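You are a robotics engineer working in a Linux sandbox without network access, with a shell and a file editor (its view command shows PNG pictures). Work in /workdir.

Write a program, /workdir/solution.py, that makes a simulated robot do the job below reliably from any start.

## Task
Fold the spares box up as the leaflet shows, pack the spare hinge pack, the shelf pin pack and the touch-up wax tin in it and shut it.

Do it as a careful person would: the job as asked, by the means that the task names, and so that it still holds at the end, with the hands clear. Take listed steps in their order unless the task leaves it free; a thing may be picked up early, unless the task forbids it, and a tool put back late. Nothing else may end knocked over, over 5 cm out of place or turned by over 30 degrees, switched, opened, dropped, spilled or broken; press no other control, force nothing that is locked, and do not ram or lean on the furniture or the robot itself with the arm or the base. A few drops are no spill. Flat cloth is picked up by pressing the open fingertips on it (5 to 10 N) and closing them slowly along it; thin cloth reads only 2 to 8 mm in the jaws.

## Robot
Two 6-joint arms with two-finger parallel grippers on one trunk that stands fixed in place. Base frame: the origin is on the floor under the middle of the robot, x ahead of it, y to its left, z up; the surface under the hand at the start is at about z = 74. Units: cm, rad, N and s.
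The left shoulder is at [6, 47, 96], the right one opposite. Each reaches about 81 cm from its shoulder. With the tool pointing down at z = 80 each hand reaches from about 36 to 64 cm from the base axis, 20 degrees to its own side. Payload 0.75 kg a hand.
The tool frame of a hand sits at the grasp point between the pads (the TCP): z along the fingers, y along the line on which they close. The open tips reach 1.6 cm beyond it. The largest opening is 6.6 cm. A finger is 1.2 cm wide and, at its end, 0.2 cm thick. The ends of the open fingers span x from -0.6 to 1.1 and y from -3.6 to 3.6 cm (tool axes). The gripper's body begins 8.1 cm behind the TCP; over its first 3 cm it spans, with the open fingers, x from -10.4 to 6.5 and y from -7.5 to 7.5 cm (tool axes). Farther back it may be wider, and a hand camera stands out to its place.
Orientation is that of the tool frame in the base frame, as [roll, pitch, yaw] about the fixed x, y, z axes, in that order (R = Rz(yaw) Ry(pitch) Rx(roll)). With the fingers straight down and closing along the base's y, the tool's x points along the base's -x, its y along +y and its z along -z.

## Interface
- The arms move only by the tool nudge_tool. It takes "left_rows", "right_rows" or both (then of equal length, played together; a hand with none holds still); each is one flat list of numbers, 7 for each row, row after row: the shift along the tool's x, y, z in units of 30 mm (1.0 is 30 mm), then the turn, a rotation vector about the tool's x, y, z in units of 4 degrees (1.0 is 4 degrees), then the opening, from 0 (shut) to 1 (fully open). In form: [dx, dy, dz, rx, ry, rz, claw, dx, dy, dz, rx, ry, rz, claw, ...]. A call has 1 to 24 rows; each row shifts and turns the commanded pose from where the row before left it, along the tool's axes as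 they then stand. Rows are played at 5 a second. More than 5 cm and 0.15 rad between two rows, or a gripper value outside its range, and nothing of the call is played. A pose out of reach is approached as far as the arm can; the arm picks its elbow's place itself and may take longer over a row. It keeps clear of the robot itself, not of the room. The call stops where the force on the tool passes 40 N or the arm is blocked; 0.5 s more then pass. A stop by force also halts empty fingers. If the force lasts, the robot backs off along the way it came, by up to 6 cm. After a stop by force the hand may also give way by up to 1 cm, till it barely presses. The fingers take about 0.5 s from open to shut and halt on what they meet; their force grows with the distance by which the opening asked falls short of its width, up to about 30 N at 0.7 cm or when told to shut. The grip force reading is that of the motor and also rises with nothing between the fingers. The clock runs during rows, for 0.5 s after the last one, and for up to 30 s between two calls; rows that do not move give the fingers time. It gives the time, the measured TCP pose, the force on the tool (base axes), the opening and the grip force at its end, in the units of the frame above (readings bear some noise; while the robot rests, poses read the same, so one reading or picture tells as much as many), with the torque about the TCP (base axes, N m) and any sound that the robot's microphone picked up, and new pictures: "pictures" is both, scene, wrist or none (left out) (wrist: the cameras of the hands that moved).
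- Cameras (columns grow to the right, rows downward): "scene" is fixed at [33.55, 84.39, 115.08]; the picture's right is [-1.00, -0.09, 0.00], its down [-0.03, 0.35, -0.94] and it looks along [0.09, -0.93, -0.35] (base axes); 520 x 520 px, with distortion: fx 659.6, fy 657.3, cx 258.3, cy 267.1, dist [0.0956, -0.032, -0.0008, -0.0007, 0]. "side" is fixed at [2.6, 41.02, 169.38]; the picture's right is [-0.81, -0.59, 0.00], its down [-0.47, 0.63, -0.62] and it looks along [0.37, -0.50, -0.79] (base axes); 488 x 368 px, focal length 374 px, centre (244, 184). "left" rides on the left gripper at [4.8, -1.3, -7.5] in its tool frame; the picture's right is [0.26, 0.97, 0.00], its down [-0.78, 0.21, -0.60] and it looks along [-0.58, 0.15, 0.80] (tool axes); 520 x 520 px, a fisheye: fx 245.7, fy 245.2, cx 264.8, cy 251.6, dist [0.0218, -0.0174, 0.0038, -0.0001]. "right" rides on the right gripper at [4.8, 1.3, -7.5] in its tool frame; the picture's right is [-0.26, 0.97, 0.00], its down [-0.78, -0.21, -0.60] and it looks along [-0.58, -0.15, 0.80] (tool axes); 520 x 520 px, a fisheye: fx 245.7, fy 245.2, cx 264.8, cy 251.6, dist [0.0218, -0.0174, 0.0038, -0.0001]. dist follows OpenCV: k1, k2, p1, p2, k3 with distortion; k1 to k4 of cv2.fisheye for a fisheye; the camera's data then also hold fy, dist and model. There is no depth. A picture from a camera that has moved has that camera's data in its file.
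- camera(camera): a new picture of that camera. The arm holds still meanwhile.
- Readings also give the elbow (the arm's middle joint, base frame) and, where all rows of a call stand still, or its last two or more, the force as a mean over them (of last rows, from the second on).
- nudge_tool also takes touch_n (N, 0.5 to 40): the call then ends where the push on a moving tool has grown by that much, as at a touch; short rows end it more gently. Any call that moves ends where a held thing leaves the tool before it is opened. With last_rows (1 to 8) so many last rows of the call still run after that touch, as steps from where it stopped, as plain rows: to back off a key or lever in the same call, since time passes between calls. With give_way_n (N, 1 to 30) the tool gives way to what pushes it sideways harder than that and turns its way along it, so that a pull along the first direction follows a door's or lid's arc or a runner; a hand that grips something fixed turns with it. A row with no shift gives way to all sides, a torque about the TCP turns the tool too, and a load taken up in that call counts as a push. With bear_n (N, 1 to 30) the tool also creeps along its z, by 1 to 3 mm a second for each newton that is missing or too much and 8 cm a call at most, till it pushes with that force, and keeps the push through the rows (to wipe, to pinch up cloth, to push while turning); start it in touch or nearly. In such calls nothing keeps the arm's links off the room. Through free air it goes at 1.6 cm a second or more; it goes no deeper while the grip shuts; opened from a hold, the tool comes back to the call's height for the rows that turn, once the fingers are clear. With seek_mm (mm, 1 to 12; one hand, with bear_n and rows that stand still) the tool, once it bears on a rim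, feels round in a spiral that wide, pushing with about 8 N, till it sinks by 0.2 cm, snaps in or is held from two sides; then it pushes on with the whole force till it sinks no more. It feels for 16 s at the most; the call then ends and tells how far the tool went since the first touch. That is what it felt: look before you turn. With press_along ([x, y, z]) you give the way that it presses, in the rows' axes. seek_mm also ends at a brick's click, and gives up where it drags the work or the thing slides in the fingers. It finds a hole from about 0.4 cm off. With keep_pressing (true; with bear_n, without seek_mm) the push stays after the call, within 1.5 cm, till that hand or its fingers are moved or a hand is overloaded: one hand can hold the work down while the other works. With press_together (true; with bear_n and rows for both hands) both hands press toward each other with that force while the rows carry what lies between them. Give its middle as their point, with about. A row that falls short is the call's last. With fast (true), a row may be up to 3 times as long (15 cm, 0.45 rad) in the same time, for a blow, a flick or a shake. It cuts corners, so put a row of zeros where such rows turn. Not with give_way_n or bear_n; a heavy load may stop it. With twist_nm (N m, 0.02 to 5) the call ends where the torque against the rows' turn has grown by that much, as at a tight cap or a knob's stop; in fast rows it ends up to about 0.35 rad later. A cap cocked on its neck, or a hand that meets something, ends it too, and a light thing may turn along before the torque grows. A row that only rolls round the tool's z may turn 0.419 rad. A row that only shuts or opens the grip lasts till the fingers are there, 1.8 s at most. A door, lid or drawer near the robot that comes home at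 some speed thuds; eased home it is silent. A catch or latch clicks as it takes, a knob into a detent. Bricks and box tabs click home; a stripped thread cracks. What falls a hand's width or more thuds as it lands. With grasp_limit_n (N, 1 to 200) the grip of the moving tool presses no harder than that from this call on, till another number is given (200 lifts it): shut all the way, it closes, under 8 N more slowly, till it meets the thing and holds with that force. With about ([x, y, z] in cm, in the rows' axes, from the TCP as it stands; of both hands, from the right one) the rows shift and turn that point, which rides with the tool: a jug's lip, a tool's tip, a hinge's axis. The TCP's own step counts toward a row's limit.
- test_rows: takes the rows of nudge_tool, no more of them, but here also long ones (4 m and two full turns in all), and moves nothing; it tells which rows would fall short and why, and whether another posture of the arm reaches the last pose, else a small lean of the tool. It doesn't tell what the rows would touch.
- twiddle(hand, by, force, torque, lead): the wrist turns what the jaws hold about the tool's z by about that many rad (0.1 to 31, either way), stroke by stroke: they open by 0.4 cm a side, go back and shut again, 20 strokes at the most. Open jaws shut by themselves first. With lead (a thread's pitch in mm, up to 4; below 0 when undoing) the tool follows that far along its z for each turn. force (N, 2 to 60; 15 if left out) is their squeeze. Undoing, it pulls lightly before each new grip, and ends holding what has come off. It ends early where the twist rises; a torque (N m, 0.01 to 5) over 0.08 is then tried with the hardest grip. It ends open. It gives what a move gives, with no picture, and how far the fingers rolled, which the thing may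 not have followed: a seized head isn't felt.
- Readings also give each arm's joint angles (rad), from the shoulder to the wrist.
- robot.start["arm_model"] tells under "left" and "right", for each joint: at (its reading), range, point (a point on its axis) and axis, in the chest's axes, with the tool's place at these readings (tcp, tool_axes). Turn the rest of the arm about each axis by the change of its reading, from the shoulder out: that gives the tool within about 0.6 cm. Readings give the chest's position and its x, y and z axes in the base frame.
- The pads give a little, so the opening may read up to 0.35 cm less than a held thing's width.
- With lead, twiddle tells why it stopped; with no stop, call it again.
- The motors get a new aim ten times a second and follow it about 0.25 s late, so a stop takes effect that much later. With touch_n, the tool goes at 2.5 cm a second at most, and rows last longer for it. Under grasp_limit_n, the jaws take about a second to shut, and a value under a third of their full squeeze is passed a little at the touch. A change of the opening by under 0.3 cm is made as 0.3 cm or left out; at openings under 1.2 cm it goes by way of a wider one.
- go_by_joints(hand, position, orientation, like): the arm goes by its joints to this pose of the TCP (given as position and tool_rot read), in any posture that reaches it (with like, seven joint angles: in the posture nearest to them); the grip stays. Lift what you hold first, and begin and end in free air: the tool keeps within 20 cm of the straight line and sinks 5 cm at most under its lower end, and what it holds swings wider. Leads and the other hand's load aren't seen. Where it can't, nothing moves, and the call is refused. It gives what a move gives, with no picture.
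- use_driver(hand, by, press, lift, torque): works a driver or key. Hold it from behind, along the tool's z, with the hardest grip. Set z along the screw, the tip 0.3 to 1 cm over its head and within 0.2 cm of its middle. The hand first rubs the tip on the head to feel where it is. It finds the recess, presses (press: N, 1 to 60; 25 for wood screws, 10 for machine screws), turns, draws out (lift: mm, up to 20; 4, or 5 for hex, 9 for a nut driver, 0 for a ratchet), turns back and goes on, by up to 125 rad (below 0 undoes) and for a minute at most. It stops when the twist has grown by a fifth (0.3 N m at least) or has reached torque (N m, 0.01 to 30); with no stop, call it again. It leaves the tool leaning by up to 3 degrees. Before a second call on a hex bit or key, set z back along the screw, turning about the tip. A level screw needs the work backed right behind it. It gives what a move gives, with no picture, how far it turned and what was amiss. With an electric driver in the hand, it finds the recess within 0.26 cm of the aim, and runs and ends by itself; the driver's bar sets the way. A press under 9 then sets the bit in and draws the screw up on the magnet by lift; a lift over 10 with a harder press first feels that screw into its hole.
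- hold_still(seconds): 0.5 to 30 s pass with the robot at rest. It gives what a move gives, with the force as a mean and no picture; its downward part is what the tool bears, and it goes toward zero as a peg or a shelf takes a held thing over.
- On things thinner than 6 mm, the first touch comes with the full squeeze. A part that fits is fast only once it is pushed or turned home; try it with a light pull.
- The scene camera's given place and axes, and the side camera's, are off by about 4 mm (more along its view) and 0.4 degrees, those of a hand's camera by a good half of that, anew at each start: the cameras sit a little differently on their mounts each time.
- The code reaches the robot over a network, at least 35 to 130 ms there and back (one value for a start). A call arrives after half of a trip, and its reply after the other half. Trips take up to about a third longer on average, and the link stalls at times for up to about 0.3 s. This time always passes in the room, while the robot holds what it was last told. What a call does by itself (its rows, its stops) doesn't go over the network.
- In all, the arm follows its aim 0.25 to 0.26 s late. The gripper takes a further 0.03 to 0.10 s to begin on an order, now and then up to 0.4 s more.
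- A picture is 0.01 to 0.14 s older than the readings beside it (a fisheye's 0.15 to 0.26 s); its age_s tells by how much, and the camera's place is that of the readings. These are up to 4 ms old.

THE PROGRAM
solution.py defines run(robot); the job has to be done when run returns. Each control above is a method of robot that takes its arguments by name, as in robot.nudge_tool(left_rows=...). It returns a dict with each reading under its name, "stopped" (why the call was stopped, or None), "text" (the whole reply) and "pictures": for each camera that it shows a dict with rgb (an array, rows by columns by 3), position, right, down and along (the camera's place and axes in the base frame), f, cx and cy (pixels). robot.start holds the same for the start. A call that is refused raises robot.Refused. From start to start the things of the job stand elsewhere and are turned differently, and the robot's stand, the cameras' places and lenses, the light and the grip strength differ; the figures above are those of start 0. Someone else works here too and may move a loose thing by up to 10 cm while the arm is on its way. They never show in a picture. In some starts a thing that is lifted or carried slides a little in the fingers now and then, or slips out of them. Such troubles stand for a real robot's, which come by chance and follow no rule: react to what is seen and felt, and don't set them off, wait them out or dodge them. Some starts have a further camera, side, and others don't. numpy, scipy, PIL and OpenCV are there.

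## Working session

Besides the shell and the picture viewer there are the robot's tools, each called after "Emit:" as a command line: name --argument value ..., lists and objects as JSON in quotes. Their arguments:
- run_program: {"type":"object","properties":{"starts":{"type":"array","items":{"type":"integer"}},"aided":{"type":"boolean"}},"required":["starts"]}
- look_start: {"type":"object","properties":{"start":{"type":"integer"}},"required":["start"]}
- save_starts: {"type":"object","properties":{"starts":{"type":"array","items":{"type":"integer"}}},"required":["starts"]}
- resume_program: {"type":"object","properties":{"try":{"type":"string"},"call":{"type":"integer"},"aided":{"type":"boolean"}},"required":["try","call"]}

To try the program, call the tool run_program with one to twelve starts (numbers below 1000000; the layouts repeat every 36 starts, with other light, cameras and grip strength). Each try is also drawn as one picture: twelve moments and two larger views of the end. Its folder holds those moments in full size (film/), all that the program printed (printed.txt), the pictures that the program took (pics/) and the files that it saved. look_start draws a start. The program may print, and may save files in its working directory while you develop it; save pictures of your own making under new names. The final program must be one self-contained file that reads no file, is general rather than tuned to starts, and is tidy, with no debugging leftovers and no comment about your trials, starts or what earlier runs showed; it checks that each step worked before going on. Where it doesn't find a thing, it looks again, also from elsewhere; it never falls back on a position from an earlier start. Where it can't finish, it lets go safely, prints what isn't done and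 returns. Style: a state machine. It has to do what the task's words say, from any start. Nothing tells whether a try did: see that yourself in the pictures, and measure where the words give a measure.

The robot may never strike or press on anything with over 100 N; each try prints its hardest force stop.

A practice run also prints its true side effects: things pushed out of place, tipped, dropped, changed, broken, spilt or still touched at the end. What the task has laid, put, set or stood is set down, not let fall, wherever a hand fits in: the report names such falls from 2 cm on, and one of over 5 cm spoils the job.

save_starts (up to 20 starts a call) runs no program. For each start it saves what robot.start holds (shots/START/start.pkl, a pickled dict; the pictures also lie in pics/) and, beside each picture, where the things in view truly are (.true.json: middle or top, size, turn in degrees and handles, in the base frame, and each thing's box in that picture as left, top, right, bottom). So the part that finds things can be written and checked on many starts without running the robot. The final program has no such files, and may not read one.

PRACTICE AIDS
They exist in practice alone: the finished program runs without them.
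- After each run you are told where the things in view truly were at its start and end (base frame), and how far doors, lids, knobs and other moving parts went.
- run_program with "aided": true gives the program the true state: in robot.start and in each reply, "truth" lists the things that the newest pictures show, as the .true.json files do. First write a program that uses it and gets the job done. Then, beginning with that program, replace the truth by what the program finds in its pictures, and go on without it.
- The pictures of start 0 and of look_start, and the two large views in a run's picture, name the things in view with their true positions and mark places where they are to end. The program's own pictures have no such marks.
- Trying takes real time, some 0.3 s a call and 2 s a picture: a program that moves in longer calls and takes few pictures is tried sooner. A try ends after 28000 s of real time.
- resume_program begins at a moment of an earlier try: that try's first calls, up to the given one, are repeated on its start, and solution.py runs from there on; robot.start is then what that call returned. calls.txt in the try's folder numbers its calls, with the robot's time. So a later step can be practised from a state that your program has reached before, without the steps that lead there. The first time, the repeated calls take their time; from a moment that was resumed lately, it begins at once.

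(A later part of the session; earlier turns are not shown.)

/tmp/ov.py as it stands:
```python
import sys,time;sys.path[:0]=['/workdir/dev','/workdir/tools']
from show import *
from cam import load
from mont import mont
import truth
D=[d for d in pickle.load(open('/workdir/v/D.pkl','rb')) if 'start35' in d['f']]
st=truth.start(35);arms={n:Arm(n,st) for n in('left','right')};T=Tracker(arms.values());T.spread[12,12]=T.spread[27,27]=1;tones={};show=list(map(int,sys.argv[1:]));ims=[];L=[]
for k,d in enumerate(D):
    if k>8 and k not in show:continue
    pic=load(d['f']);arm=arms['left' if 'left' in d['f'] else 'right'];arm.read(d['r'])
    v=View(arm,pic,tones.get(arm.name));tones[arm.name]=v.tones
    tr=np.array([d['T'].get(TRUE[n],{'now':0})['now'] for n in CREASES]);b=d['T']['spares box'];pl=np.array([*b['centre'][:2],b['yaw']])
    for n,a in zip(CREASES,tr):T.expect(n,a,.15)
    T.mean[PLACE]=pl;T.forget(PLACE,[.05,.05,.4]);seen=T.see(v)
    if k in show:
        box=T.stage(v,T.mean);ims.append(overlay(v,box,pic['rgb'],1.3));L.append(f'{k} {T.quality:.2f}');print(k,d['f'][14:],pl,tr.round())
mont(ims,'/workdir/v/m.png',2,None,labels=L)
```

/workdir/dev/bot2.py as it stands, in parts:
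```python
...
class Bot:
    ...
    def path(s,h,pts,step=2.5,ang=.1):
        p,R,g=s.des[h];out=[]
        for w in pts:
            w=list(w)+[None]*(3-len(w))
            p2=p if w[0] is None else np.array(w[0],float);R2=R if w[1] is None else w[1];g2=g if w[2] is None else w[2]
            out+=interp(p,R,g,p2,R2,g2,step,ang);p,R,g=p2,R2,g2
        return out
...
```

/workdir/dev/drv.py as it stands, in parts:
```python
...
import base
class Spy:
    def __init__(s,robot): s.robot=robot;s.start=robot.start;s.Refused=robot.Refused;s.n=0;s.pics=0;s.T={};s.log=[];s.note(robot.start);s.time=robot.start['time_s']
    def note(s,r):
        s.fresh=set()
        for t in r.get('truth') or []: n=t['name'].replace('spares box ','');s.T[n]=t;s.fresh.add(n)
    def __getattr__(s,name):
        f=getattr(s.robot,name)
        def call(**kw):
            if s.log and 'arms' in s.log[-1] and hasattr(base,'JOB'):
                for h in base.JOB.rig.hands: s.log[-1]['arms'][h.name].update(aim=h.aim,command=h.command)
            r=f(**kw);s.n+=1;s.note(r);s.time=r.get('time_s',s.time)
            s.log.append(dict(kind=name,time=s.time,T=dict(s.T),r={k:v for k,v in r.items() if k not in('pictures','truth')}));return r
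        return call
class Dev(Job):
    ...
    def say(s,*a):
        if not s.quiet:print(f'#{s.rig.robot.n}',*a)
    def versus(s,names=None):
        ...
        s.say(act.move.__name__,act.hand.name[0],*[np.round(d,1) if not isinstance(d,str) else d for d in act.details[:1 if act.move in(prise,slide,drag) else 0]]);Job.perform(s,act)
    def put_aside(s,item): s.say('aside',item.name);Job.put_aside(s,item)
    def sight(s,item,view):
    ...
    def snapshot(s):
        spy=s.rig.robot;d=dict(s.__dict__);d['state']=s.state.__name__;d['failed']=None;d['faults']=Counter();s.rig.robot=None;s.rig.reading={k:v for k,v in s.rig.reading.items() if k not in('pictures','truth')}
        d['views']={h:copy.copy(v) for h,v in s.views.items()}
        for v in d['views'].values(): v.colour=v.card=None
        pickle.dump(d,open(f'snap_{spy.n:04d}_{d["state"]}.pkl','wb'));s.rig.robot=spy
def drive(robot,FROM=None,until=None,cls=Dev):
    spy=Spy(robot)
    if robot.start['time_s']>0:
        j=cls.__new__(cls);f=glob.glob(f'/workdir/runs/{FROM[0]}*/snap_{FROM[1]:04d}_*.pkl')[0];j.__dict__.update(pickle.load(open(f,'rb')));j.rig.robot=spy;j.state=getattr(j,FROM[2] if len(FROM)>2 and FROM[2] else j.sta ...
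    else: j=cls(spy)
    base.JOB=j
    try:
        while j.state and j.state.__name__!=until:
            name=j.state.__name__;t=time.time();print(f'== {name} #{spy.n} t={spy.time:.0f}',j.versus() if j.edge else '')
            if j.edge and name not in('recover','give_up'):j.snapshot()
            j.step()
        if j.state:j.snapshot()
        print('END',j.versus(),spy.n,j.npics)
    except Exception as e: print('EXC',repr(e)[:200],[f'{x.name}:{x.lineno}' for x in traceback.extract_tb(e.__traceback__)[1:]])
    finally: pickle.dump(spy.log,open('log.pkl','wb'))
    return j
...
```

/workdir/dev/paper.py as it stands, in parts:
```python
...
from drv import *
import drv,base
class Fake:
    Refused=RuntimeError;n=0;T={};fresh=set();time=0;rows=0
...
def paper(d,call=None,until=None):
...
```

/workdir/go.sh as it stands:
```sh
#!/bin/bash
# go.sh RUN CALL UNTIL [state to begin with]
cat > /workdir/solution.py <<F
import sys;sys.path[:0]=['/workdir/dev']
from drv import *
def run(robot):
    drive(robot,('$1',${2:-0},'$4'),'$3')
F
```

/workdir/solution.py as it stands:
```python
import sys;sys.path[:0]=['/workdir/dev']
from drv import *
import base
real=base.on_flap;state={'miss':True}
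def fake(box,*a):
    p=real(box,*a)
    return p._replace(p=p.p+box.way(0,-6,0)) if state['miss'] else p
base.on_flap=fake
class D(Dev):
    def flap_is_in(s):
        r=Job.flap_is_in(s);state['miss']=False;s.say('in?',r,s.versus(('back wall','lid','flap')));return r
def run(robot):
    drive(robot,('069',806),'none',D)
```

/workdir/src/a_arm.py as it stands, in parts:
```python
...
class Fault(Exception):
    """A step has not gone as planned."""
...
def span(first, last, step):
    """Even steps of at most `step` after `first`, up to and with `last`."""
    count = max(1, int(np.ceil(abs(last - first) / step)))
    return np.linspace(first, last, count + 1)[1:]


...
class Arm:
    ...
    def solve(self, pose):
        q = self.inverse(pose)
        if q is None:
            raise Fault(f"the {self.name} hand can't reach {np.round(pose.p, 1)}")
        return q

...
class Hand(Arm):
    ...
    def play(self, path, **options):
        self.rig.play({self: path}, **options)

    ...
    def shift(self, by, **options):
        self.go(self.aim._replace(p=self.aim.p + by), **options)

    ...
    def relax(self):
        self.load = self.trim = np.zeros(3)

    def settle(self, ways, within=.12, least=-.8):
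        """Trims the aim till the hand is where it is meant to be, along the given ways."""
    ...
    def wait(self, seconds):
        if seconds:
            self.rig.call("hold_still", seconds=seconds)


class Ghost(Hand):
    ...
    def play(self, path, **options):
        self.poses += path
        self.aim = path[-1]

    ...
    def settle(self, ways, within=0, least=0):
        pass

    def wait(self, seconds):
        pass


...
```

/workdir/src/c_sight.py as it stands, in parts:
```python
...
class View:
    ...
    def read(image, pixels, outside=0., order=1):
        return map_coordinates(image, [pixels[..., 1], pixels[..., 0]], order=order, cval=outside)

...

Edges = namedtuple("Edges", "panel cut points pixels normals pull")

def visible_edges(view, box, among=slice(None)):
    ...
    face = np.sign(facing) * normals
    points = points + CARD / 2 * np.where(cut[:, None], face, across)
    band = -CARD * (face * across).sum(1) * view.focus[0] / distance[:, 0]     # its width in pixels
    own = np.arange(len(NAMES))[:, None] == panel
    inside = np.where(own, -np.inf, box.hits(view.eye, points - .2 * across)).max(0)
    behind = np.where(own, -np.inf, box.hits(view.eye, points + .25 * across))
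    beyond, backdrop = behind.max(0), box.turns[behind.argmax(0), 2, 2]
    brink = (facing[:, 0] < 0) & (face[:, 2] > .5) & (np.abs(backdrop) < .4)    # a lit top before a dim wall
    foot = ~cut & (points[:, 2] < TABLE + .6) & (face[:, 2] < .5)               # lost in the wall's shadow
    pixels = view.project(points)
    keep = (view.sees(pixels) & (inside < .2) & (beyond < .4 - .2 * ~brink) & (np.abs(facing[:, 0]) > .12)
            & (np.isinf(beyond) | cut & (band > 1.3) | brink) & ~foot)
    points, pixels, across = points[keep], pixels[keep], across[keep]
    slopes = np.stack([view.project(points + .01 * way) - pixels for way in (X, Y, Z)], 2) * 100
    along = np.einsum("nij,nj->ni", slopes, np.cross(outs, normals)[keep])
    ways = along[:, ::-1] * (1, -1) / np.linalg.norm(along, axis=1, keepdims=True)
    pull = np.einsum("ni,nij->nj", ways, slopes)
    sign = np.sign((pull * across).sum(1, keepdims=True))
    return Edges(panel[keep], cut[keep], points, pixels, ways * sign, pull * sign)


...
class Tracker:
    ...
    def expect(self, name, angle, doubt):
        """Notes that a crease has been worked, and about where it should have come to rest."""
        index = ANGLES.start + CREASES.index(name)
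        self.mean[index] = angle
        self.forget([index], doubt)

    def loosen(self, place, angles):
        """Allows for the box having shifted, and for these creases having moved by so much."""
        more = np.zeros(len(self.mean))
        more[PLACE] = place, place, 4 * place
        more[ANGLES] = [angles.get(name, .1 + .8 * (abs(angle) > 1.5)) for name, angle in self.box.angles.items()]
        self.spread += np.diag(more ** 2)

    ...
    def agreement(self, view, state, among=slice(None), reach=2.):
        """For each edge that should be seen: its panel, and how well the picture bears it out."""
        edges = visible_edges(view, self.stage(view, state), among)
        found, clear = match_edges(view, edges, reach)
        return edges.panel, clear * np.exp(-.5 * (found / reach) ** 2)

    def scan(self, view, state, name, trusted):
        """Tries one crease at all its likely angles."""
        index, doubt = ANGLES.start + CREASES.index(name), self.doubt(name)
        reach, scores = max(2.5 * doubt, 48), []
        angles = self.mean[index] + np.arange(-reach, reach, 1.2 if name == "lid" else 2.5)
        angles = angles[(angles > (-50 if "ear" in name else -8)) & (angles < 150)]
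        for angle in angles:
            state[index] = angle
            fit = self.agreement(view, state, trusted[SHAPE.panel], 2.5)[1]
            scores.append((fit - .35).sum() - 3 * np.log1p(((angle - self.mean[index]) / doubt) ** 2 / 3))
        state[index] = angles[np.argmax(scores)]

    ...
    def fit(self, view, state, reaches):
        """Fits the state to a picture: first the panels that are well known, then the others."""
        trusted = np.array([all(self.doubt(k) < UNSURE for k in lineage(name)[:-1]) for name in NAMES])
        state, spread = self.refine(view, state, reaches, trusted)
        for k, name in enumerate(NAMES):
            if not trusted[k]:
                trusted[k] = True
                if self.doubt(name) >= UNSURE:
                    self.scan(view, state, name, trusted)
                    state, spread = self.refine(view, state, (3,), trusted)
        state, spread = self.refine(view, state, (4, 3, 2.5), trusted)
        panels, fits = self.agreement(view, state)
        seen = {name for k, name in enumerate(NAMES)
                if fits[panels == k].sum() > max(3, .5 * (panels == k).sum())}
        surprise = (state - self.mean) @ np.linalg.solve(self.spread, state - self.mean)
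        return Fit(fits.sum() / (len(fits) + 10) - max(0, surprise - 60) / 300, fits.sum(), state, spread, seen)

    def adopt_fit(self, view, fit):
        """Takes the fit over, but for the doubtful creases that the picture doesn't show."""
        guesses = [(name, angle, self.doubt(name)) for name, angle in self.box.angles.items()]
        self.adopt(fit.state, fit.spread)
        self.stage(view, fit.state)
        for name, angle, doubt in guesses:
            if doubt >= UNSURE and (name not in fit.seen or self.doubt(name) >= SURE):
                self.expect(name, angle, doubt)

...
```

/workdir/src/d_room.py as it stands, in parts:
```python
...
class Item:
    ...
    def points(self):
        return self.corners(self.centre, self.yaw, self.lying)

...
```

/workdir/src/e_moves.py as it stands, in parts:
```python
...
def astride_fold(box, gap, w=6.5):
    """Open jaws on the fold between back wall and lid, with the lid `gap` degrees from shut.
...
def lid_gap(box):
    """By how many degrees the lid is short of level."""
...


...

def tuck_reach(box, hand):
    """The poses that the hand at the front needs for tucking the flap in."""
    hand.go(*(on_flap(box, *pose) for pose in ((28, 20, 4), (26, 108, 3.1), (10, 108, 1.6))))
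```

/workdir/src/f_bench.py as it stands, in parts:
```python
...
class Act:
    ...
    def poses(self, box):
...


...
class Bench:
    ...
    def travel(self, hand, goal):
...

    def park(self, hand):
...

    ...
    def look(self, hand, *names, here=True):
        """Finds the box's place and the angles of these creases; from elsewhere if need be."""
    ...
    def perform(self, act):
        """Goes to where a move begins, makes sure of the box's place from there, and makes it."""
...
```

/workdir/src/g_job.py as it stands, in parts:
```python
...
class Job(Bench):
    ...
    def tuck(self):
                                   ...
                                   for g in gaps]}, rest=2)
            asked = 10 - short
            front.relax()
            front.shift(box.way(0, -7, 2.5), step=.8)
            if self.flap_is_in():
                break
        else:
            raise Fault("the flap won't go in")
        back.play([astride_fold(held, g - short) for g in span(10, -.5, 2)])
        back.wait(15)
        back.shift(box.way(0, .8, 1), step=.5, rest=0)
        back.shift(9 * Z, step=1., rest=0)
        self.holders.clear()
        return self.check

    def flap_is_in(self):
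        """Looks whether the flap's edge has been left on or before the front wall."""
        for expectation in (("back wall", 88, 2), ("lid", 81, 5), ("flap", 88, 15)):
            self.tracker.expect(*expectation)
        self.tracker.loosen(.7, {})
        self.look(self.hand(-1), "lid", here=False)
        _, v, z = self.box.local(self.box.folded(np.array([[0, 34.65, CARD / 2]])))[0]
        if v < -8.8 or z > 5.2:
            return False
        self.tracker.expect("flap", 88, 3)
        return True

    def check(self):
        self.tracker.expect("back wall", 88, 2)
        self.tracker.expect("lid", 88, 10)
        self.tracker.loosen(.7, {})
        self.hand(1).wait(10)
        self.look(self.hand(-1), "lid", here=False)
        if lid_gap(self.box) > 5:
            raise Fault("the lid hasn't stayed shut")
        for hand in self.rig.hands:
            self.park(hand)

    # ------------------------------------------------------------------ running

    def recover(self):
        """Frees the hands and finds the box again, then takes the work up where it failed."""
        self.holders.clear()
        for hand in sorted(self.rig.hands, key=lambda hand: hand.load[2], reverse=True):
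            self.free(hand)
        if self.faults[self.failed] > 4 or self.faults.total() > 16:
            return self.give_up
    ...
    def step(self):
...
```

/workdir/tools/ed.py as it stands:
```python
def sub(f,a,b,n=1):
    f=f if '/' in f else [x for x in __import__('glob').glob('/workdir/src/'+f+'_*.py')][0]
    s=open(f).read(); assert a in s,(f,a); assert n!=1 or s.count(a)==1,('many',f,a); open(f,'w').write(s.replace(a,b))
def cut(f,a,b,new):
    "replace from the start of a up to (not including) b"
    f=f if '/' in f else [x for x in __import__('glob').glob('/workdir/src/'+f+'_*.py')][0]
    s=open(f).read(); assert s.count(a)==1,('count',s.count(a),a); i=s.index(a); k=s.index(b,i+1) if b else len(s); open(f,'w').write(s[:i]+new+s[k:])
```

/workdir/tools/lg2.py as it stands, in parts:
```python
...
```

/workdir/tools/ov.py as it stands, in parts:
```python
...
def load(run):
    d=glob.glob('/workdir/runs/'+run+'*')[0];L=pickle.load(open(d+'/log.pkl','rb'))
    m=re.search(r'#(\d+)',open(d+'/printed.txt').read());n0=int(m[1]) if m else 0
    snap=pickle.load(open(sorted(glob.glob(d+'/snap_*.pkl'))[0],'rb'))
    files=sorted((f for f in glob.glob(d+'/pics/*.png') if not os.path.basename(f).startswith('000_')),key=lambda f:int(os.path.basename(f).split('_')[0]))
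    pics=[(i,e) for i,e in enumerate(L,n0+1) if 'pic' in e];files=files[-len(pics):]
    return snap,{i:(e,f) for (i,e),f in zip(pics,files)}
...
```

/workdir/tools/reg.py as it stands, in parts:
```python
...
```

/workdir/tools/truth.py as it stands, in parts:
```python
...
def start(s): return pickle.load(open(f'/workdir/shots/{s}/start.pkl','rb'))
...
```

View /workdir/v/ov.png

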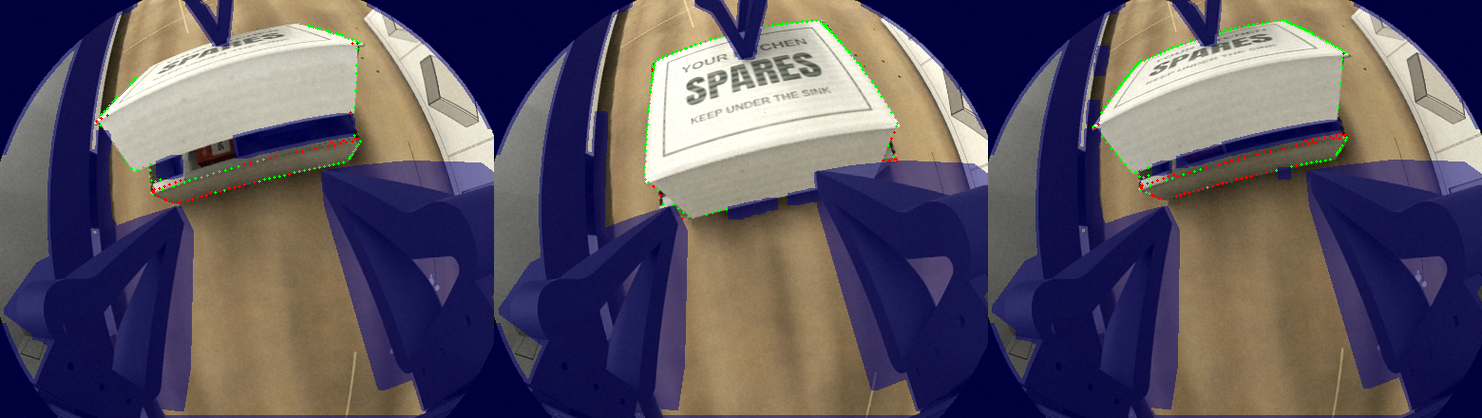

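```bash
cd /workdir; cat > /tmp/e1.py <<'EOF'
from ed import *
sub('c','''    foot = ~cut & (points[:, 2] < TABLE + .6) & (face[:, 2] < .5)               # lost in the wall's shadow
''','''    faint = ~cut & (np.isfinite(beyond) | (points[:, 2] < TABLE + .6))          # these may be lost in shadow
''')
sub('c',' | brink) & ~foot)',' | brink))')
sub('c','"panel cut points pixels','"panel cut faint points pixels')
sub('c','Edges(panel[keep], cut[keep], points','Edges(panel[keep], cut[keep], faint[keep], points')
sub('c','''        """For each edge that should be seen: its panel, and how well the picture bears it out."""''',
'''        """For each edge that should be seen: its panel, how well the picture bears it out, its weight."""''')
sub('c','''        return edges.panel, clear * np.exp(-.5 * (found / reach) ** 2)
''','''        fits = clear * np.exp(-.5 * (found / reach) ** 2)
        return edges.panel, fits, np.where(edges.faint, np.maximum(fits, .2), 1)
''')
sub('c','''            fit = self.agreement(view, state, trusted[SHAPE.panel], 2.5)[1]
            scores.append((fit - .35).sum() - 3''','''            _, fits, weights = self.agreement(view, state, trusted[SHAPE.panel], 2.5)
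            scores.append((fits - .35) @ weights - 3''')
cut('c','        panels, fits = self.agreement(view, state)','    def adopt_fit','''        panels, fits, weights = self.agreement(view, state)
        support, expected = (np.bincount(panels, values, len(NAMES)) for values in (fits * weights, weights))
        seen = {name for name, good in zip(NAMES, support > np.maximum(3, expected / 2)) if good}
        surprise = (state - self.mean) @ np.linalg.solve(self.spread, state - self.mean)
        quality = support.sum() / (expected.sum() + 10) - max(0, surprise - 60) / 300
        return Fit(quality, support.sum(), state, spread, seen)

''')
cut('g','''        back.play([astride_fold(held, g - short) for g in span(10, -.5, 2)])''','    def flap_is_in','''        back.play([astride_fold(held, g - short) for g in span(10, 2, 2)])
        self.tracker.expect("lid", 92 - self.box["back wall"], 3)
        self.travel(front, Act(press_home, front).poses(self.box)[0])
        press_home(self.box, front)
        back.shift(box.way(0, .8, 1), step=.5, rest=0)
        back.shift(9 * Z, step=1., rest=0)
        self.holders.clear()
        return self.check

''')
cut('g','    def check(self):','    # ------------------------------------------------------------------ running','''    def check(self):
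        """Makes sure that the lid stays level with the hands off it."""
        front = self.hand(-1)
        for attempt in range(3):
            self.tracker.expect("back wall", 88, 2)
            self.tracker.expect("lid", 90, 10)
            self.tracker.loosen(.7, {})
            front.wait(10)
            self.look(front, "lid", here=False)
            if not 2 < lid_gap(self.box) < 12 or attempt == 2:
                break
            self.perform(Act(press_home, front, .4 * (attempt + 1)))
        if lid_gap(self.box) > 5:
            raise Fault("the lid hasn't stayed shut")
        for hand in self.rig.hands:
            self.park(hand)

''')
sub('e','''def tuck_reach(''','''def press_home(box, hand, deeper=0.):
    """Presses the lid's end down flush with the walls, and holds it there till the creases take it."""
    def at(z):
        return box.hand(0, -5.8, z + .6 * sin(30), (0, 1), 30)

    hand.go(at(14))
    hand.go(at(9), step=1.5, rest=0)
    hand.go(at(5.45 - deeper), step=.4)
    hand.settle(Z, .15)
    hand.wait(20)
    hand.relax()
    hand.go(at(14), step=1.2, rest=0)


def tuck_reach(''')
EOF
PYTHONPATH=tools python3 /tmp/e1.py;  python3 tools/reg.py 064 067 068 070; cat > build.sh <<'EOF'
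#!/bin/bash
cd /workdir; cat src/[a-g]_*.py > ${1:-solution.py}
EOF
chmod +x build.sh; ./go.sh 0 0 none
```

```text
064 27 q 0.78 sd [0.06 0.1  0.37] angles rms 0.6 bad
067 35 q 0.67 sd [0.07 0.05 0.46] angles rms 1.3 bad 650:0.42 664:0.13 693:0.00 699:0.00 733:0.00 739:0.46
068 11 q 0.82 sd [0.03 0.09 0.22] angles rms 0.8 bad
070 5 q 0.80 sd [0.02 0.12 0.09] angles rms 0.7 bad
```

```bash
cd /workdir; python3 - <<'EOF'
s=open('/workdir/dev/drv.py').read()
s=s.replace("""        if not s.quiet:print(f'#{s.rig.robot.n}',*a)""","""        trace(f'#{s.rig.robot.n}',*a)""")
s=s.replace("class Spy:","""LOUD=False
def trace(*a):
    if LOUD: print(*a)
    with open('trace.txt','a') as f: print(*a,file=f)
class Spy:""")
s=s.replace("print(f'== {name} #{spy.n}","trace(f'== {name} #{spy.n}")
s=s.replace("""            j.step()
        if j.state:j.snapshot()
        print('END',j.versus(),spy.n,j.npics)""","""            j.step()
        if j.state:j.snapshot()
        trace('END',j.versus(),spy.n,j.npics);print('END',spy.n,j.npics,'gap %.0f'%lid_gap(j.box))""")
s=s.replace("    def put_aside(s,item): s.say","""    def step(s):
        state=s.state
        def spied():
            try: return state()
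            except Fault as e:
                s.say('FAULT',str(e)[:150],[f'{x.name}:{x.lineno}' for x in traceback.extract_tb(e.__traceback__)[1:]]);raise
        class W:
            __name__=state.__name__
            def __call__(w): s.state=state;return spied()
        s.state=W();Job.step(s)
    def put_aside(s,item): s.say""")
s=s.replace("    spy=Spy(robot)\n    if robot.start['time_s']>0:","    global LOUD\n    spy=Spy(robot);LOUD=robot.start['time_s']>0\n    if robot.start['time_s']>0:")
open('/workdir/dev/drv.py','w').write(s)
s=open('/workdir/tools/ov.py').read().replace("d+'/printed.txt'","d+('/trace.txt' if os.path.exists(d+'/trace.txt') else '/printed.txt')");open('/workdir/tools/ov.py','w').write(s)
s=open('/workdir/tools/lg2.py').read().replace("d+'/printed.txt'","d+('/trace.txt' if os.path.exists(d+'/trace.txt') else '/printed.txt')");open('/workdir/tools/lg2.py','w').write(s)
s=open('/workdir/dev/paper.py').read().replace("import drv,base","import drv,base\ndrv.trace=print");open('/workdir/dev/paper.py','w').write(s)
EOF
```

```text
(no output)
```

Emit:
run_program --starts '[32,25,12,21]' --aided true

```text
start 32: the program ran to its end; ended at 1844 s after 896 calls; force stops 0; side effects: none; picture: runs/071_start32/film.png
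truly, at the start (base frame, cm): spares box middle [34.8, -5.7, 74.1], turned -2.0 degrees; spare hinge pack middle [48.5, -26.9, 75.2], turned 116.0 degrees; spares box inside top [34.8, -5.6, 74.3], turned -2.0 degrees; shelf pin pack middle [37.5, -36.5, 75.1], turned -5.0 degrees; touch-up wax tin middle [33.1, 34.0, 75.2], turned -14.0 degrees; spares box inner wall middle [34.1, -23.0, 74.1], turned to -0.0 degrees (shut 90.0, open 0.0); spares box wall top middle [34.2, -20.0, 74.1], turned to -0.0 degrees (shut 90.0, open 0.0); spares box front wall middle [34.3, -17.1, 74.1], turned to -0.0 degrees (shut 90.0, open 0.0); spares box right front ear middle [46.6, -17.5, 74.1], turned to -0.0 degrees (shut 90.0, open 0.0); spares box back wall middle [35.3, 5.6, 74.1], turned to -0.0 degrees (shut 90.0, open 0.0); spares box lid middle [35.7, 16.4, 74.1], turned to 0.0 degrees (shut 90.0, open 0.0); spares box left back ear middle [23.0, 6.0, 74.1], turned to 0.0 degrees (shut 90.0, open 0.0); spares box right back ear middle [47.6, 5.0, 74.1], turned to 0.0 degrees (shut 90.0, open 0.0); spares box left lid wing middle [24.5, 17.2, 74.1], turned to 0.0 degrees (shut 90.0, open 0.0); spares box left front ear middle [22.0, -16.5, 74.1], turned to -0.0 degrees (shut 90.0, open 0.0); spares box right lid wing middle [47.0, 16.2, 74.1], turned to 0.0 degrees (shut 90.0, open 0.0)
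truly, at the end (base frame, cm): spares box middle [41.0, -3.4, 74.1], turned 1.0 degrees; spare hinge pack middle [47.4, -51.6, 75.2], turned 116.0 degrees; spares box inside top [41.0, -3.3, 74.3], turned 1.0 degrees; shelf pin pack middle [37.5, -36.5, 75.1], turned -5.0 degrees; touch-up wax tin middle [32.9, 50.8, 75.2], turned -13.0 degrees; spares box lid flap middle [40.4, 29.0, 74.2], turned to 0.0 degrees (shut 90.0, open 0.0); spares box left lid wing middle [29.3, 18.8, 74.2], turned to 0.1 degrees (shut 90.0, open 0.0); spares box inner wall middle [41.2, -16.6, 80.2], turned to 24.3 degrees (shut 90.0, open 0.0); spares box lid middle [40.6, 18.7, 74.2], turned to -0.0 degrees (shut 90.0, open 0.0); spares box wall top middle [41.2, -16.7, 77.2], turned to 40.4 degrees (shut 90.0, open 0.0); spares box left front ear middle [34.4, -12.0, 76.8], turned to 86.8 degrees (shut 90.0, open 0.0); spares box front wall middle [41.2, -14.4, 75.5], turned to 31.3 degrees (shut 90.0, open 0.0); spares box right lid wing middle [51.8, 19.2, 74.2], turned to 0.1 degrees (shut 90.0, open 0.0); spares box right front ear middle [48.1, -11.8, 77.0], turned to 86.4 degrees (shut 90.0, open 0.0); spares box left back ear middle [34.1, 4.9, 76.8], turned to 86.8 degrees (shut 90.0, open 0.0); spares box back wall middle [40.8, 7.9, 74.2], turned to 0.0 degrees (shut 90.0, open 0.0)
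truly, parts that move: spares box inner wall turns from 90 (shut) to 0 (open) degrees: -0 at the start, -0 to 78.9 on the way, 24.3 at the end; spares box wall top turns from 90 (shut) to 0 (open) degrees: -0 at the start, -0 to 79.1 on the way, 40.4 at the end; spares box front wall turns from 90 (shut) to 0 (open) degrees: -0 at the start, -1.5 to 67.6 on the way, 31.3 at the end; spares box right front ear turns from 90 (shut) to 0 (open) degrees: -0 at the start, -20.4 to 145.2 on the way, 86.4 at the end; spares box back wall turns from 90 (shut) to 0 (open) degrees: -0 at the start, -0.2 to 0.4 on the way, 0 at the end; spares box lid turns from 90 (shut) to 0 (open) degrees: 0 at the start, -0.1 to 0.1 on the way, -0 at the end; spares box left back ear turns from 90 (shut) to 0 (open) degrees: 0 at the start, -61.2 to 145.9 on the way, 86.8 at the end; spares box right back ear turns from 90 (shut) to 0 (open) degrees: 0 at the start, -20.4 to 145.6 on the way, 86.7 at the end
front_wall: the right hand can't reach [ 41.5 -16.7  75.5]
front_wall: the right hand can't reach [ 41.5 -16.7  75.5]
front_wall: the right hand can't reach [ 41.7 -16.8  75.5]
front_wall: the right hand can't reach [ 41.8 -16.9  75.5]
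front_wall: the right hand can't reach [ 41.9 -16.7  75.5]
Not done: front wall, back wall, lid flaps, pack, lift lid, shut, tuck, check
END 896 177 gap 180

start 25: the program ran to its end; ended at 1797 s after 851 calls; force stops 1, the hardest at 40 N; side effects: none; picture: runs/071_start25/film.png
truly, at the start (base frame, cm): spares box middle [39.7, -10.0, 74.1], turned 2.0 degrees; spare hinge pack middle [57.3, -30.9, 75.2], turned -109.0 degrees; spares box inside top [39.7, -9.9, 74.3], turned 2.0 degrees; shelf pin pack middle [33.1, -39.2, 75.1], turned -139.0 degrees; touch-up wax tin middle [39.7, 35.8, 75.2], turned -72.0 degrees; spares box left back ear middle [27.0, 0.9, 74.1], turned to 0.0 degrees (shut 90.0, open 0.0); spares box left lid wing middle [27.8, 12.1, 74.1], turned to 0.0 degrees (shut 90.0, open 0.0); spares box inner wall middle [40.1, -27.3, 74.1], turned to -0.0 degrees (shut 90.0, open 0.0); spares box back wall middle [39.3, 1.3, 74.1], turned to -0.0 degrees (shut 90.0, open 0.0); spares box lid middle [39.0, 12.1, 74.1], turned to 0.0 degrees (shut 90.0, open 0.0); spares box wall top middle [40.1, -24.4, 74.1], turned to -0.0 degrees (shut 90.0, open 0.0); spares box left side middle [27.3, -10.4, 74.1], turned to 0.0 degrees (shut 90.0, open 0.0); spares box front wall middle [40.0, -21.4, 74.1], turned to -0.0 degrees (shut 90.0, open 0.0); spares box right front ear middle [52.3, -21.0, 74.1], turned to -0.0 degrees (shut 90.0, open 0.0); spares box lid flap middle [38.8, 22.4, 74.1], turned to 0.0 degrees (shut 90.0, open 0.0); spares box left front ear middle [27.7, -21.6, 74.1], turned to -0.0 degrees (shut 90.0, open 0.0)
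truly, at the end (base frame, cm): spares box middle [38.2, -7.9, 74.1], turned 3.0 degrees; spare hinge pack middle [42.0, -7.9, 75.5], turned -87.0 degrees; spares box inside top [38.2, -7.8, 74.3], turned 3.0 degrees; shelf pin pack middle [34.6, -11.4, 75.4], turned -87.0 degrees; touch-up wax tin middle [34.1, -4.4, 75.5], turned -142.0 degrees; spares box wall top middle [38.7, -16.3, 79.5], turned to 82.1 degrees (shut 90.0, open 0.0); spares box left front ear middle [31.9, -16.6, 76.8], turned to 89.6 degrees (shut 90.0, open 0.0); spares box front wall middle [38.7, -16.6, 76.8], turned to 89.5 degrees (shut 90.0, open 0.0); spares box inner wall middle [38.6, -15.9, 76.9], turned to 97.0 degrees (shut 90.0, open 0.0); spares box lid flap middle [38.6, -15.4, 76.9], turned to 86.2 degrees (shut 90.0, open 0.0); spares box left side middle [28.6, -8.4, 76.8], turned to 89.6 degrees (shut 90.0, open 0.0); spares box left lid wing middle [28.9, -8.0, 77.2], turned to 88.0 degrees (shut 90.0, open 0.0); spares box lid middle [38.2, -7.2, 79.3], turned to 93.6 degrees (shut 90.0, open 0.0); spares box right lid wing middle [47.4, -7.0, 77.2], turned to 89.3 degrees (shut 90.0, open 0.0); spares box right side middle [47.9, -7.4, 76.8], turned to 89.5 degrees (shut 90.0, open 0.0)
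truly, parts that move: spares box left back ear turns from 90 (shut) to 0 (open) degrees: 0 at the start, -56.4 to 144.9 on the way, 89.5 at the end; spares box left lid wing turns from 90 (shut) to 0 (open) degrees: 0 at the start, 0 to 144.6 on the way, 88 at the end; spares box inner wall turns from 90 (shut) to 0 (open) degrees: -0 at the start, -0 to 109.8 on the way, 97 at the end; spares box back wall turns from 90 (shut) to 0 (open) degrees: -0 at the start, -0.2 to 90.7 on the way, 87.7 at the end; spares box lid turns from 90 (shut) to 0 (open) degrees: 0 at the start, -2.3 to 93.6 on the way, 93.6 at the end; spares box wall top turns from 90 (shut) to 0 (open) degrees: -0 at the start, -0 to 106.2 on the way, 82.1 at the end; spares box left side turns from 90 (shut) to 0 (open) degrees: 0 at the start, 0 to 154.1 on the way, 89.6 at the end; spares box front wall turns from 90 (shut) to 0 (open) degrees: -0 at the start, -0.2 to 90.5 on the way, 89.5 at the end
crease_inner_wall: stopped in row 1 (right hand): the force on the tool passed its limit at 40 N (the readings are from after the stop); the commanded pose is now the measured one
END 851 125 gap -0

start 12: the program ran to its end; ended at 1802 s after 844 calls; force stops 0; side effects: none; picture: runs/071_start12/film.png
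truly, at the start (base frame, cm): spares box middle [36.3, -12.0, 74.1], turned 1.0 degrees; spare hinge pack middle [52.5, -31.2, 75.2], turned 58.0 degrees; spares box inside top [36.3, -11.8, 74.3], turned 1.0 degrees; shelf pin pack middle [34.6, -37.8, 75.1], turned -33.0 degrees; touch-up wax tin middle [53.1, 34.8, 75.2], turned -87.0 degrees; spares box wall top middle [36.7, -26.3, 74.1], turned to -0.0 degrees (shut 90.0, open 0.0); spares box front wall middle [36.6, -23.3, 74.1], turned to -0.0 degrees (shut 90.0, open 0.0); spares box inner wall middle [36.7, -29.2, 74.1], turned to -0.0 degrees (shut 90.0, open 0.0); spares box left front ear middle [24.3, -23.5, 74.1], turned to -0.0 degrees (shut 90.0, open 0.0); spares box right front ear middle [48.9, -23.0, 74.1], turned to -0.0 degrees (shut 90.0, open 0.0); spares box left back ear middle [23.8, -1.0, 74.1], turned to 0.0 degrees (shut 90.0, open 0.0); spares box left lid wing middle [24.6, 10.2, 74.1], turned to 0.0 degrees (shut 90.0, open 0.0); spares box back wall middle [36.1, -0.7, 74.1], turned to -0.0 degrees (shut 90.0, open 0.0); spares box left side middle [24.0, -12.3, 74.1], turned to 0.0 degrees (shut 90.0, open 0.0); spares box right side middle [48.6, -11.7, 74.1], turned to 0.0 degrees (shut 90.0, open 0.0); spares box lid middle [35.8, 10.1, 74.1], turned to 0.0 degrees (shut 90.0, open 0.0)
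truly, at the end (base frame, cm): spares box middle [38.9, -6.7, 74.1], turned 2.0 degrees; spare hinge pack middle [42.7, -6.2, 75.5], turned 91.0 degrees; spares box inside top [38.9, -6.5, 74.3], turned 2.0 degrees; shelf pin pack middle [35.3, -9.9, 75.4], turned 91.0 degrees; touch-up wax tin middle [35.1, -3.5, 75.5], turned 168.0 degrees; spares box wall top middle [39.2, -15.1, 79.5], turned to 78.9 degrees (shut 90.0, open 0.0); spares box left front ear middle [32.4, -15.3, 76.8], turned to 89.6 degrees (shut 90.0, open 0.0); spares box front wall middle [39.2, -15.4, 76.8], turned to 89.6 degrees (shut 90.0, open 0.0); spares box inner wall middle [39.2, -14.7, 77.0], turned to 100.2 degrees (shut 90.0, open 0.0); spares box lid flap middle [39.1, -14.3, 77.1], turned to 88.9 degrees (shut 90.0, open 0.0); spares box right front ear middle [45.9, -14.8, 76.8], turned to 89.6 degrees (shut 90.0, open 0.0); spares box left lid wing middle [29.6, -6.8, 77.3], turned to 88.0 degrees (shut 90.0, open 0.0); spares box left side middle [29.2, -7.0, 76.8], turned to 89.3 degrees (shut 90.0, open 0.0); spares box lid middle [38.9, -6.2, 79.4], turned to 91.2 degrees (shut 90.0, open 0.0); spares box right lid wing middle [48.2, -6.2, 77.3], turned to 88.0 degrees (shut 90.0, open 0.0); spares box left back ear middle [31.9, 1.4, 76.8], turned to 89.6 degrees (shut 90.0, open 0.0)
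truly, parts that move: spares box wall top turns from 90 (shut) to 0 (open) degrees: -0 at the start, -0 to 89 on the way, 78.9 at the end; spares box front wall turns from 90 (shut) to 0 (open) degrees: -0 at the start, -0.6 to 90.5 on the way, 89.6 at the end; spares box inner wall turns from 90 (shut) to 0 (open) degrees: -0 at the start, -0 to 109.8 on the way, 100.2 at the end; spares box left front ear turns from 90 (shut) to 0 (open) degrees: -0 at the start, -60.4 to 139.2 on the way, 89.6 at the end; spares box right front ear turns from 90 (shut) to 0 (open) degrees: -0 at the start, -27.9 to 148.2 on the way, 89.6 at the end; spares box left back ear turns from 90 (shut) to 0 (open) degrees: 0 at the start, -60.4 to 146.1 on the way, 89.6 at the end; spares box left lid wing turns from 90 (shut) to 0 (open) degrees: 0 at the start, 0 to 146.9 on the way, 88 at the end; spares box back wall turns from 90 (shut) to 0 (open) degrees: -0 at the start, -0.1 to 90.5 on the way, 89.4 at the end
pack: missed the touch-up wax tin
END 844 122 gap 0

start 21: the program ran to its end; ended at 2283 s after 1067 calls; force stops 0; side effects: none; picture: runs/071_start21/film.png
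truly, at the start (base frame, cm): spares box middle [43.3, -15.3, 74.1], turned 0.0 degrees; spare hinge pack middle [41.5, -50.3, 75.2], turned -21.0 degrees; spares box inside top [43.3, -15.1, 74.3], turned 0.0 degrees; shelf pin pack middle [64.9, -24.6, 75.1], turned -37.0 degrees; touch-up wax tin middle [32.6, 30.1, 75.2], turned -53.0 degrees; spares box left front ear middle [31.0, -26.6, 74.1], turned to -0.0 degrees (shut 90.0, open 0.0); spares box wall top middle [43.3, -29.6, 74.1], turned to -0.0 degrees (shut 90.0, open 0.0); spares box inner wall middle [43.3, -32.6, 74.1], turned to -0.0 degrees (shut 90.0, open 0.0); spares box front wall middle [43.3, -26.6, 74.1], turned to -0.0 degrees (shut 90.0, open 0.0); spares box left side middle [31.0, -15.3, 74.1], turned to 0.0 degrees (shut 90.0, open 0.0); spares box left back ear middle [31.0, -4.0, 74.1], turned to 0.0 degrees (shut 90.0, open 0.0); spares box left lid wing middle [32.1, 7.2, 74.1], turned to 0.0 degrees (shut 90.0, open 0.0); spares box right front ear middle [55.6, -26.6, 74.1], turned to -0.0 degrees (shut 90.0, open 0.0); spares box back wall middle [43.3, -4.0, 74.1], turned to -0.0 degrees (shut 90.0, open 0.0); spares box lid middle [43.3, 6.8, 74.1], turned to 0.0 degrees (shut 90.0, open 0.0); spares box right side middle [55.6, -15.3, 74.1], turned to 0.0 degrees (shut 90.0, open 0.0)
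truly, at the end (base frame, cm): spares box middle [38.6, -5.3, 74.1], turned -5.0 degrees; spare hinge pack middle [42.4, -5.5, 75.5], turned 86.0 degrees; spares box inside top [38.6, -5.2, 74.3], turned -5.0 degrees; shelf pin pack middle [34.5, -8.7, 75.4], turned 86.0 degrees; touch-up wax tin middle [34.8, -1.4, 75.5], turned -156.0 degrees; spares box wall top middle [37.9, -13.7, 79.5], turned to 83.9 degrees (shut 90.0, open 0.0); spares box left front ear middle [31.2, -13.1, 76.8], turned to 89.6 degrees (shut 90.0, open 0.0); spares box front wall middle [37.8, -14.0, 76.8], turned to 89.5 degrees (shut 90.0, open 0.0); spares box inner wall middle [37.9, -13.3, 76.9], turned to 95.3 degrees (shut 90.0, open 0.0); spares box lid flap middle [37.9, -12.8, 76.6], turned to 85.2 degrees (shut 90.0, open 0.0); spares box right front ear middle [44.6, -14.2, 76.8], turned to 89.6 degrees (shut 90.0, open 0.0); spares box lid middle [38.6, -4.6, 79.1], turned to 94.6 degrees (shut 90.0, open 0.0); spares box left side middle [28.9, -4.5, 76.8], turned to 89.7 degrees (shut 90.0, open 0.0); spares box left lid wing middle [29.4, -4.1, 77.0], turned to 88.1 degrees (shut 90.0, open 0.0); spares box left back ear middle [32.5, 3.5, 76.8], turned to 89.5 degrees (shut 90.0, open 0.0); spares box back wall middle [39.3, 3.4, 76.8], turned to 87.7 degrees (shut 90.0, open 0.0)
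truly, parts that move: spares box left front ear turns from 90 (shut) to 0 (open) degrees: -0 at the start, -54.5 to 139.5 on the way, 89.6 at the end; spares box wall top turns from 90 (shut) to 0 (open) degrees: -0 at the start, -0 to 105.9 on the way, 83.9 at the end; spares box inner wall turns from 90 (shut) to 0 (open) degrees: -0 at the start, -0 to 109.2 on the way, 95.3 at the end; spares box front wall turns from 90 (shut) to 0 (open) degrees: -0 at the start, -0.7 to 89.9 on the way, 89.5 at the end; spares box left side turns from 90 (shut) to 0 (open) degrees: 0 at the start, 0 to 153.5 on the way, 89.7 at the end; spares box left back ear turns from 90 (shut) to 0 (open) degrees: 0 at the start, -54.4 to 144.3 on the way, 89.5 at the end; spares box left lid wing turns from 90 (shut) to 0 (open) degrees: 0 at the start, 0 to 144.5 on the way, 88.1 at the end; spares box right front ear turns from 90 (shut) to 0 (open) degrees: -0 at the start, -27.9 to 143.4 on the way, 89.6 at the end
front_wall: can't make out the front wall
END 1067 170 gap 0
```

```bash
cd /workdir
cut -c1-170 runs/071_start32/trace.txt | head -110
```

```text
== survey #0 t=0 
== sides #85 t=174  @35.5,-5.5,-2 e0.4,0.2,-0
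#85 aside spare hinge pack
#88   sight hinge 0.23 [0.83 0.51] 0 
#91   sight hinge 0.24 [0.8  0.57] 0 
#94   sight hinge 0.29 [0.8  0.57] 0 
#97   sight hinge 0.32 [0.13 0.22] -1 (9.5, 2.4, 5.0)
#132   sight hinge 0.23 [0.89 0.45] 1 
#136   sight hinge 0.22 [0.79 0.51] 0 
#139   sight hinge 0.29 [0.76 0.51] 0 
#142   sight hinge 0.23 [0.8  0.45] 0 
#177   sight hinge 0.25 [0.89 0.43] 0 
#181   sight hinge 0.22 [0.79 0.5 ] 0 
#184   sight hinge 0.29 [0.79 0.54] 0 
#187   sight hinge 0.21 [0.79 0.41] 0 
#191   sight hinge 0.16 [0.8  0.42] 0 
#204 prise r far side
#218   look r 1p q0.90 fs=11/11 @35.3,-5.4,-3 e0.6,0.4,-0
#218 prise r far side
#232   look r 1p q0.90 fs=31/31 @34.4,-5.4,-5 e0.6,0.4,0
#232 press l
#241 fold_over r
#262   look r 2p q0.77 fs=86/86 @34.0,-5.6,-6 e0.7,0.2,0
#264 aside touch-up wax tin
#269   sight wax 0.24 [0.41 0.  ] 60 
#272   sight wax 0.14 [0.47 0.12] 27 
#276   sight wax 0.08 [0.42 0.2 ] 17 
#284 slide r [40.5 -6.   0. ]
#297   look r 1p q0.66  @40.5,-6.1,-0 e0.7,0.2,-0
#297 prise r near side
#315   look r 1p q0.88 ns=21/20 @41.0,-5.7,1 e0.6,0.4,1
#315 prise r near side
#332   look r 1p q0.89 ns=38/37 @41.4,-5.5,1 e0.6,0.4,0
#332 press l
#342 fold_over r
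#359   look r 1p q0.82 ns=93/93 @41.5,-5.5,1 e0.6,0.3,0
== crease_inner_wall #363 t=687 ns=93/93 nfe=-34/-34 nbe=-32/-34 fs=86/85 ffe=-8/-8 fbe=-8/-8 @41.5,-5.5,1 e0.7,0.3,0
#363 prise r inner wall
#382   look r 1p q0.84 in=17/16 @41.5,-4.4,1 e0.6,0.3,0
#382 prise r inner wall
#397   look r 1p q0.82 in=40/38 @41.6,-3.1,2 e0.7,0.4,1
== ears #397 t=744 top=0/5 in=40/38 ns=93/93 nfe=-34/-34 nbe=-32/-33 fs=87/85 ffe=-8/-8 fbe=-8/-8 @41.6,-3.1,2 e0.7,0.4,1
#397 clamp l
#410   look r 1p q0.86 ffe=-8/-8 @41.6,-3.4,1 e0.7,0.3,0
#410 sweep_ear r
#423   look r 1p q0.76 ffe=86/87 @41.6,-3.4,1 e0.7,0.3,0
#426 clamp l
#438   look r 1p q0.87 nfe=-34/-33 @41.5,-3.7,1 e0.7,0.3,0
#438 sweep_ear r
#455   look r 2p q0.82 nfe=88/87 @41.5,-3.7,1 e0.7,0.3,0
#458 clamp r
#472   look l 1p q0.78 fbe=-8/-8 @41.4,-3.7,1 e0.8,0.1,0
#472 sweep_ear l
#485   look l 1p q0.85 fbe=87/87 @41.3,-3.6,1 e0.7,0.2,0
#488 clamp r
#501   look l 1p q0.88 nbe=-24/-24 @41.4,-3.4,1 e0.7,0.2,-0
#501 sweep_ear l
#518   look l 2p q0.86 nbe=87/87 @41.5,-3.2,1 e0.7,0.2,-0
== front_wall #521 t=1036 top=0/5 in=41/37 ns=90/90 nfe=88/87 nbe=87/87 fs=87/86? ffe=88/86? fbe=87/87 @41.5,-3.2,1 e0.8,0.3,-0
#521 press l
#530 lift_front_wall r
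#542   look r 1p q0.81 fw=35/34 @41.4,-3.2,0 e0.7,0.3,0
#542 break_wall_top r
#548 FAULT the right hand can't reach [ 41.5 -16.7  75.5] ['front_wall:191', 'work:180', 'perform:44', 'perform:214', 'break_wall_top:177', 'go:246', 'play:243', 'play:33
== recover #548 t=1086 fw=35/32 top=3/69 in=33/22 ns=90/90 nfe=87/87 nbe=87/87 fs=87/86 ffe=87/86 fbe=87/87 @41.4,-3.2,0 e0.7,0.3,0
#558   look l 1p q0.91  @41.3,-3.3,1 e0.6,0.2,1
#585   look r 8p q0.88 top=3/34 @41.3,-3.3,1 e0.6,0.2,1
#617   look r 8p q0.90 in=33/32 @41.3,-3.3,1 e0.6,0.2,1
== front_wall #617 t=1239 fw=34/32 top=3/34 in=33/32 ns=90/90 nfe=87/87 nbe=87/87 fs=86/86 ffe=87/86 fbe=87/87 @41.3,-3.3,1 e0.6,0.2,1
#617 press l
#624 break_wall_top r
#630   look r 1p q0.65  @41.3,-3.2,1 e0.6,0.3,1
#634 FAULT the right hand can't reach [ 41.5 -16.7  75.5] ['front_wall:191', 'work:180', 'perform:44', 'perform:214', 'break_wall_top:177', 'go:246', 'play:243', 'play:33
== recover #634 t=1271 fw=34/33 top=3/73 in=33/14 ns=90/90 nfe=87/87 nbe=88/87 fs=86/86 ffe=87/86 fbe=87/87 @41.3,-3.2,1 e0.6,0.3,1
#644   look l 1p q0.91  @41.4,-3.4,1 e0.6,0.2,1
#673   look r 8p q0.90 top=3/35 @41.4,-3.3,1 e0.6,0.3,1
#705   look r 8p q0.91 in=33/28 @41.4,-3.3,1 e0.6,0.3,1
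== front_wall #705 t=1433 fw=35/32 top=3/35 in=33/28 ns=90/90 nfe=87/87 nbe=88/87 fs=86/86 ffe=87/86 fbe=87/87 @41.4,-3.3,1 e0.6,0.3,1
#705 press l
#712 break_wall_top r
#718 FAULT the right hand can't reach [ 41.7 -16.8  75.5] ['front_wall:191', 'work:180', 'perform:44', 'perform:214', 'break_wall_top:177', 'go:246', 'play:243', 'play:33
== recover #718 t=1457 fw=35/29 top=3/78 in=33/11 ns=90/90 nfe=87/87 nbe=88/87 fs=86/86 ffe=87/86 fbe=87/87 @41.5,-3.2,1 e0.6,0.4,-0
#728   look l 1p q0.91  @41.6,-3.4,1 e0.7,0.2,-0
#757   look r 8p q0.90 top=3/38 @41.6,-3.4,1 e0.7,0.2,-0
#789   look r 8p q0.90 in=33/28 @41.6,-3.4,1 e0.7,0.2,-0
== front_wall #789 t=1616 fw=34/32 top=3/38 in=33/28 ns=90/90 nfe=87/87 nbe=88/87 fs=86/86 ffe=87/86 fbe=87/87 @41.6,-3.4,1 e0.7,0.2,-0
#789 press l
#796 break_wall_top r
#802   look r 1p q0.69  @41.6,-3.3,1 e0.7,0.3,-0
#806 FAULT the right hand can't reach [ 41.8 -16.9  75.5] ['front_wall:191', 'work:180', 'perform:44', 'perform:214', 'break_wall_top:177', 'go:246', 'play:243', 'play:33
== recover #806 t=1648 fw=34/29 top=3/79 in=33/11 ns=89/90 nfe=87/87 nbe=88/87 fs=86/86 ffe=87/86 fbe=87/87 @41.6,-3.3,1 e0.7,0.2,-0
#816   look l 1p q0.91  @41.6,-3.3,1 e0.7,0.2,0
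#843   look r 8p q0.89 top=3/40 @41.6,-3.3,1 e0.7,0.2,0
#875   look r 8p q0.90 in=33/26 @41.6,-3.3,1 e0.7,0.2,0
== front_wall #875 t=1802 fw=34/31 top=3/40 in=33/26 ns=89/90 nfe=87/87 nbe=87/87 fs=86/86 ffe=87/86 fbe=87/87 @41.6,-3.3,1 e0.7,0.2,0
#875 press l
#882 break_wall_top r
#888 FAULT the right hand can't reach [ 41.9 -16.7  75.5] ['front_wall:191', 'work:180', 'perform:44', 'perform:214', 'break_wall_top:177', 'go:246', 'play:243', 'play:33
== recover #888 t=1826 fw=34/30 top=3/78 in=33/9 ns=89/89 nfe=87/87 nbe=87/87 fs=86/86 ffe=87/86 fbe=87/87 @41.6,-3.2,1 e0.6,0.2,0
== give_up #894 t=1836 fw=34/31 top=3/40 in=33/24 ns=89/89 nfe=87/87 nbe=87/87 fs=86/86 ffe=87/86 fbe=87/87 @41.6,-3.2,1 e0.6,0.2,0
END fw=34/31 top=3/40 in=33/24 ns=89/89? nfe=87/87 nbe=87/87 fs=86/86? ffe=87/86 fbe=87/87? @41.6,-3.2,1 e0.6,0.2,0 896 177
```

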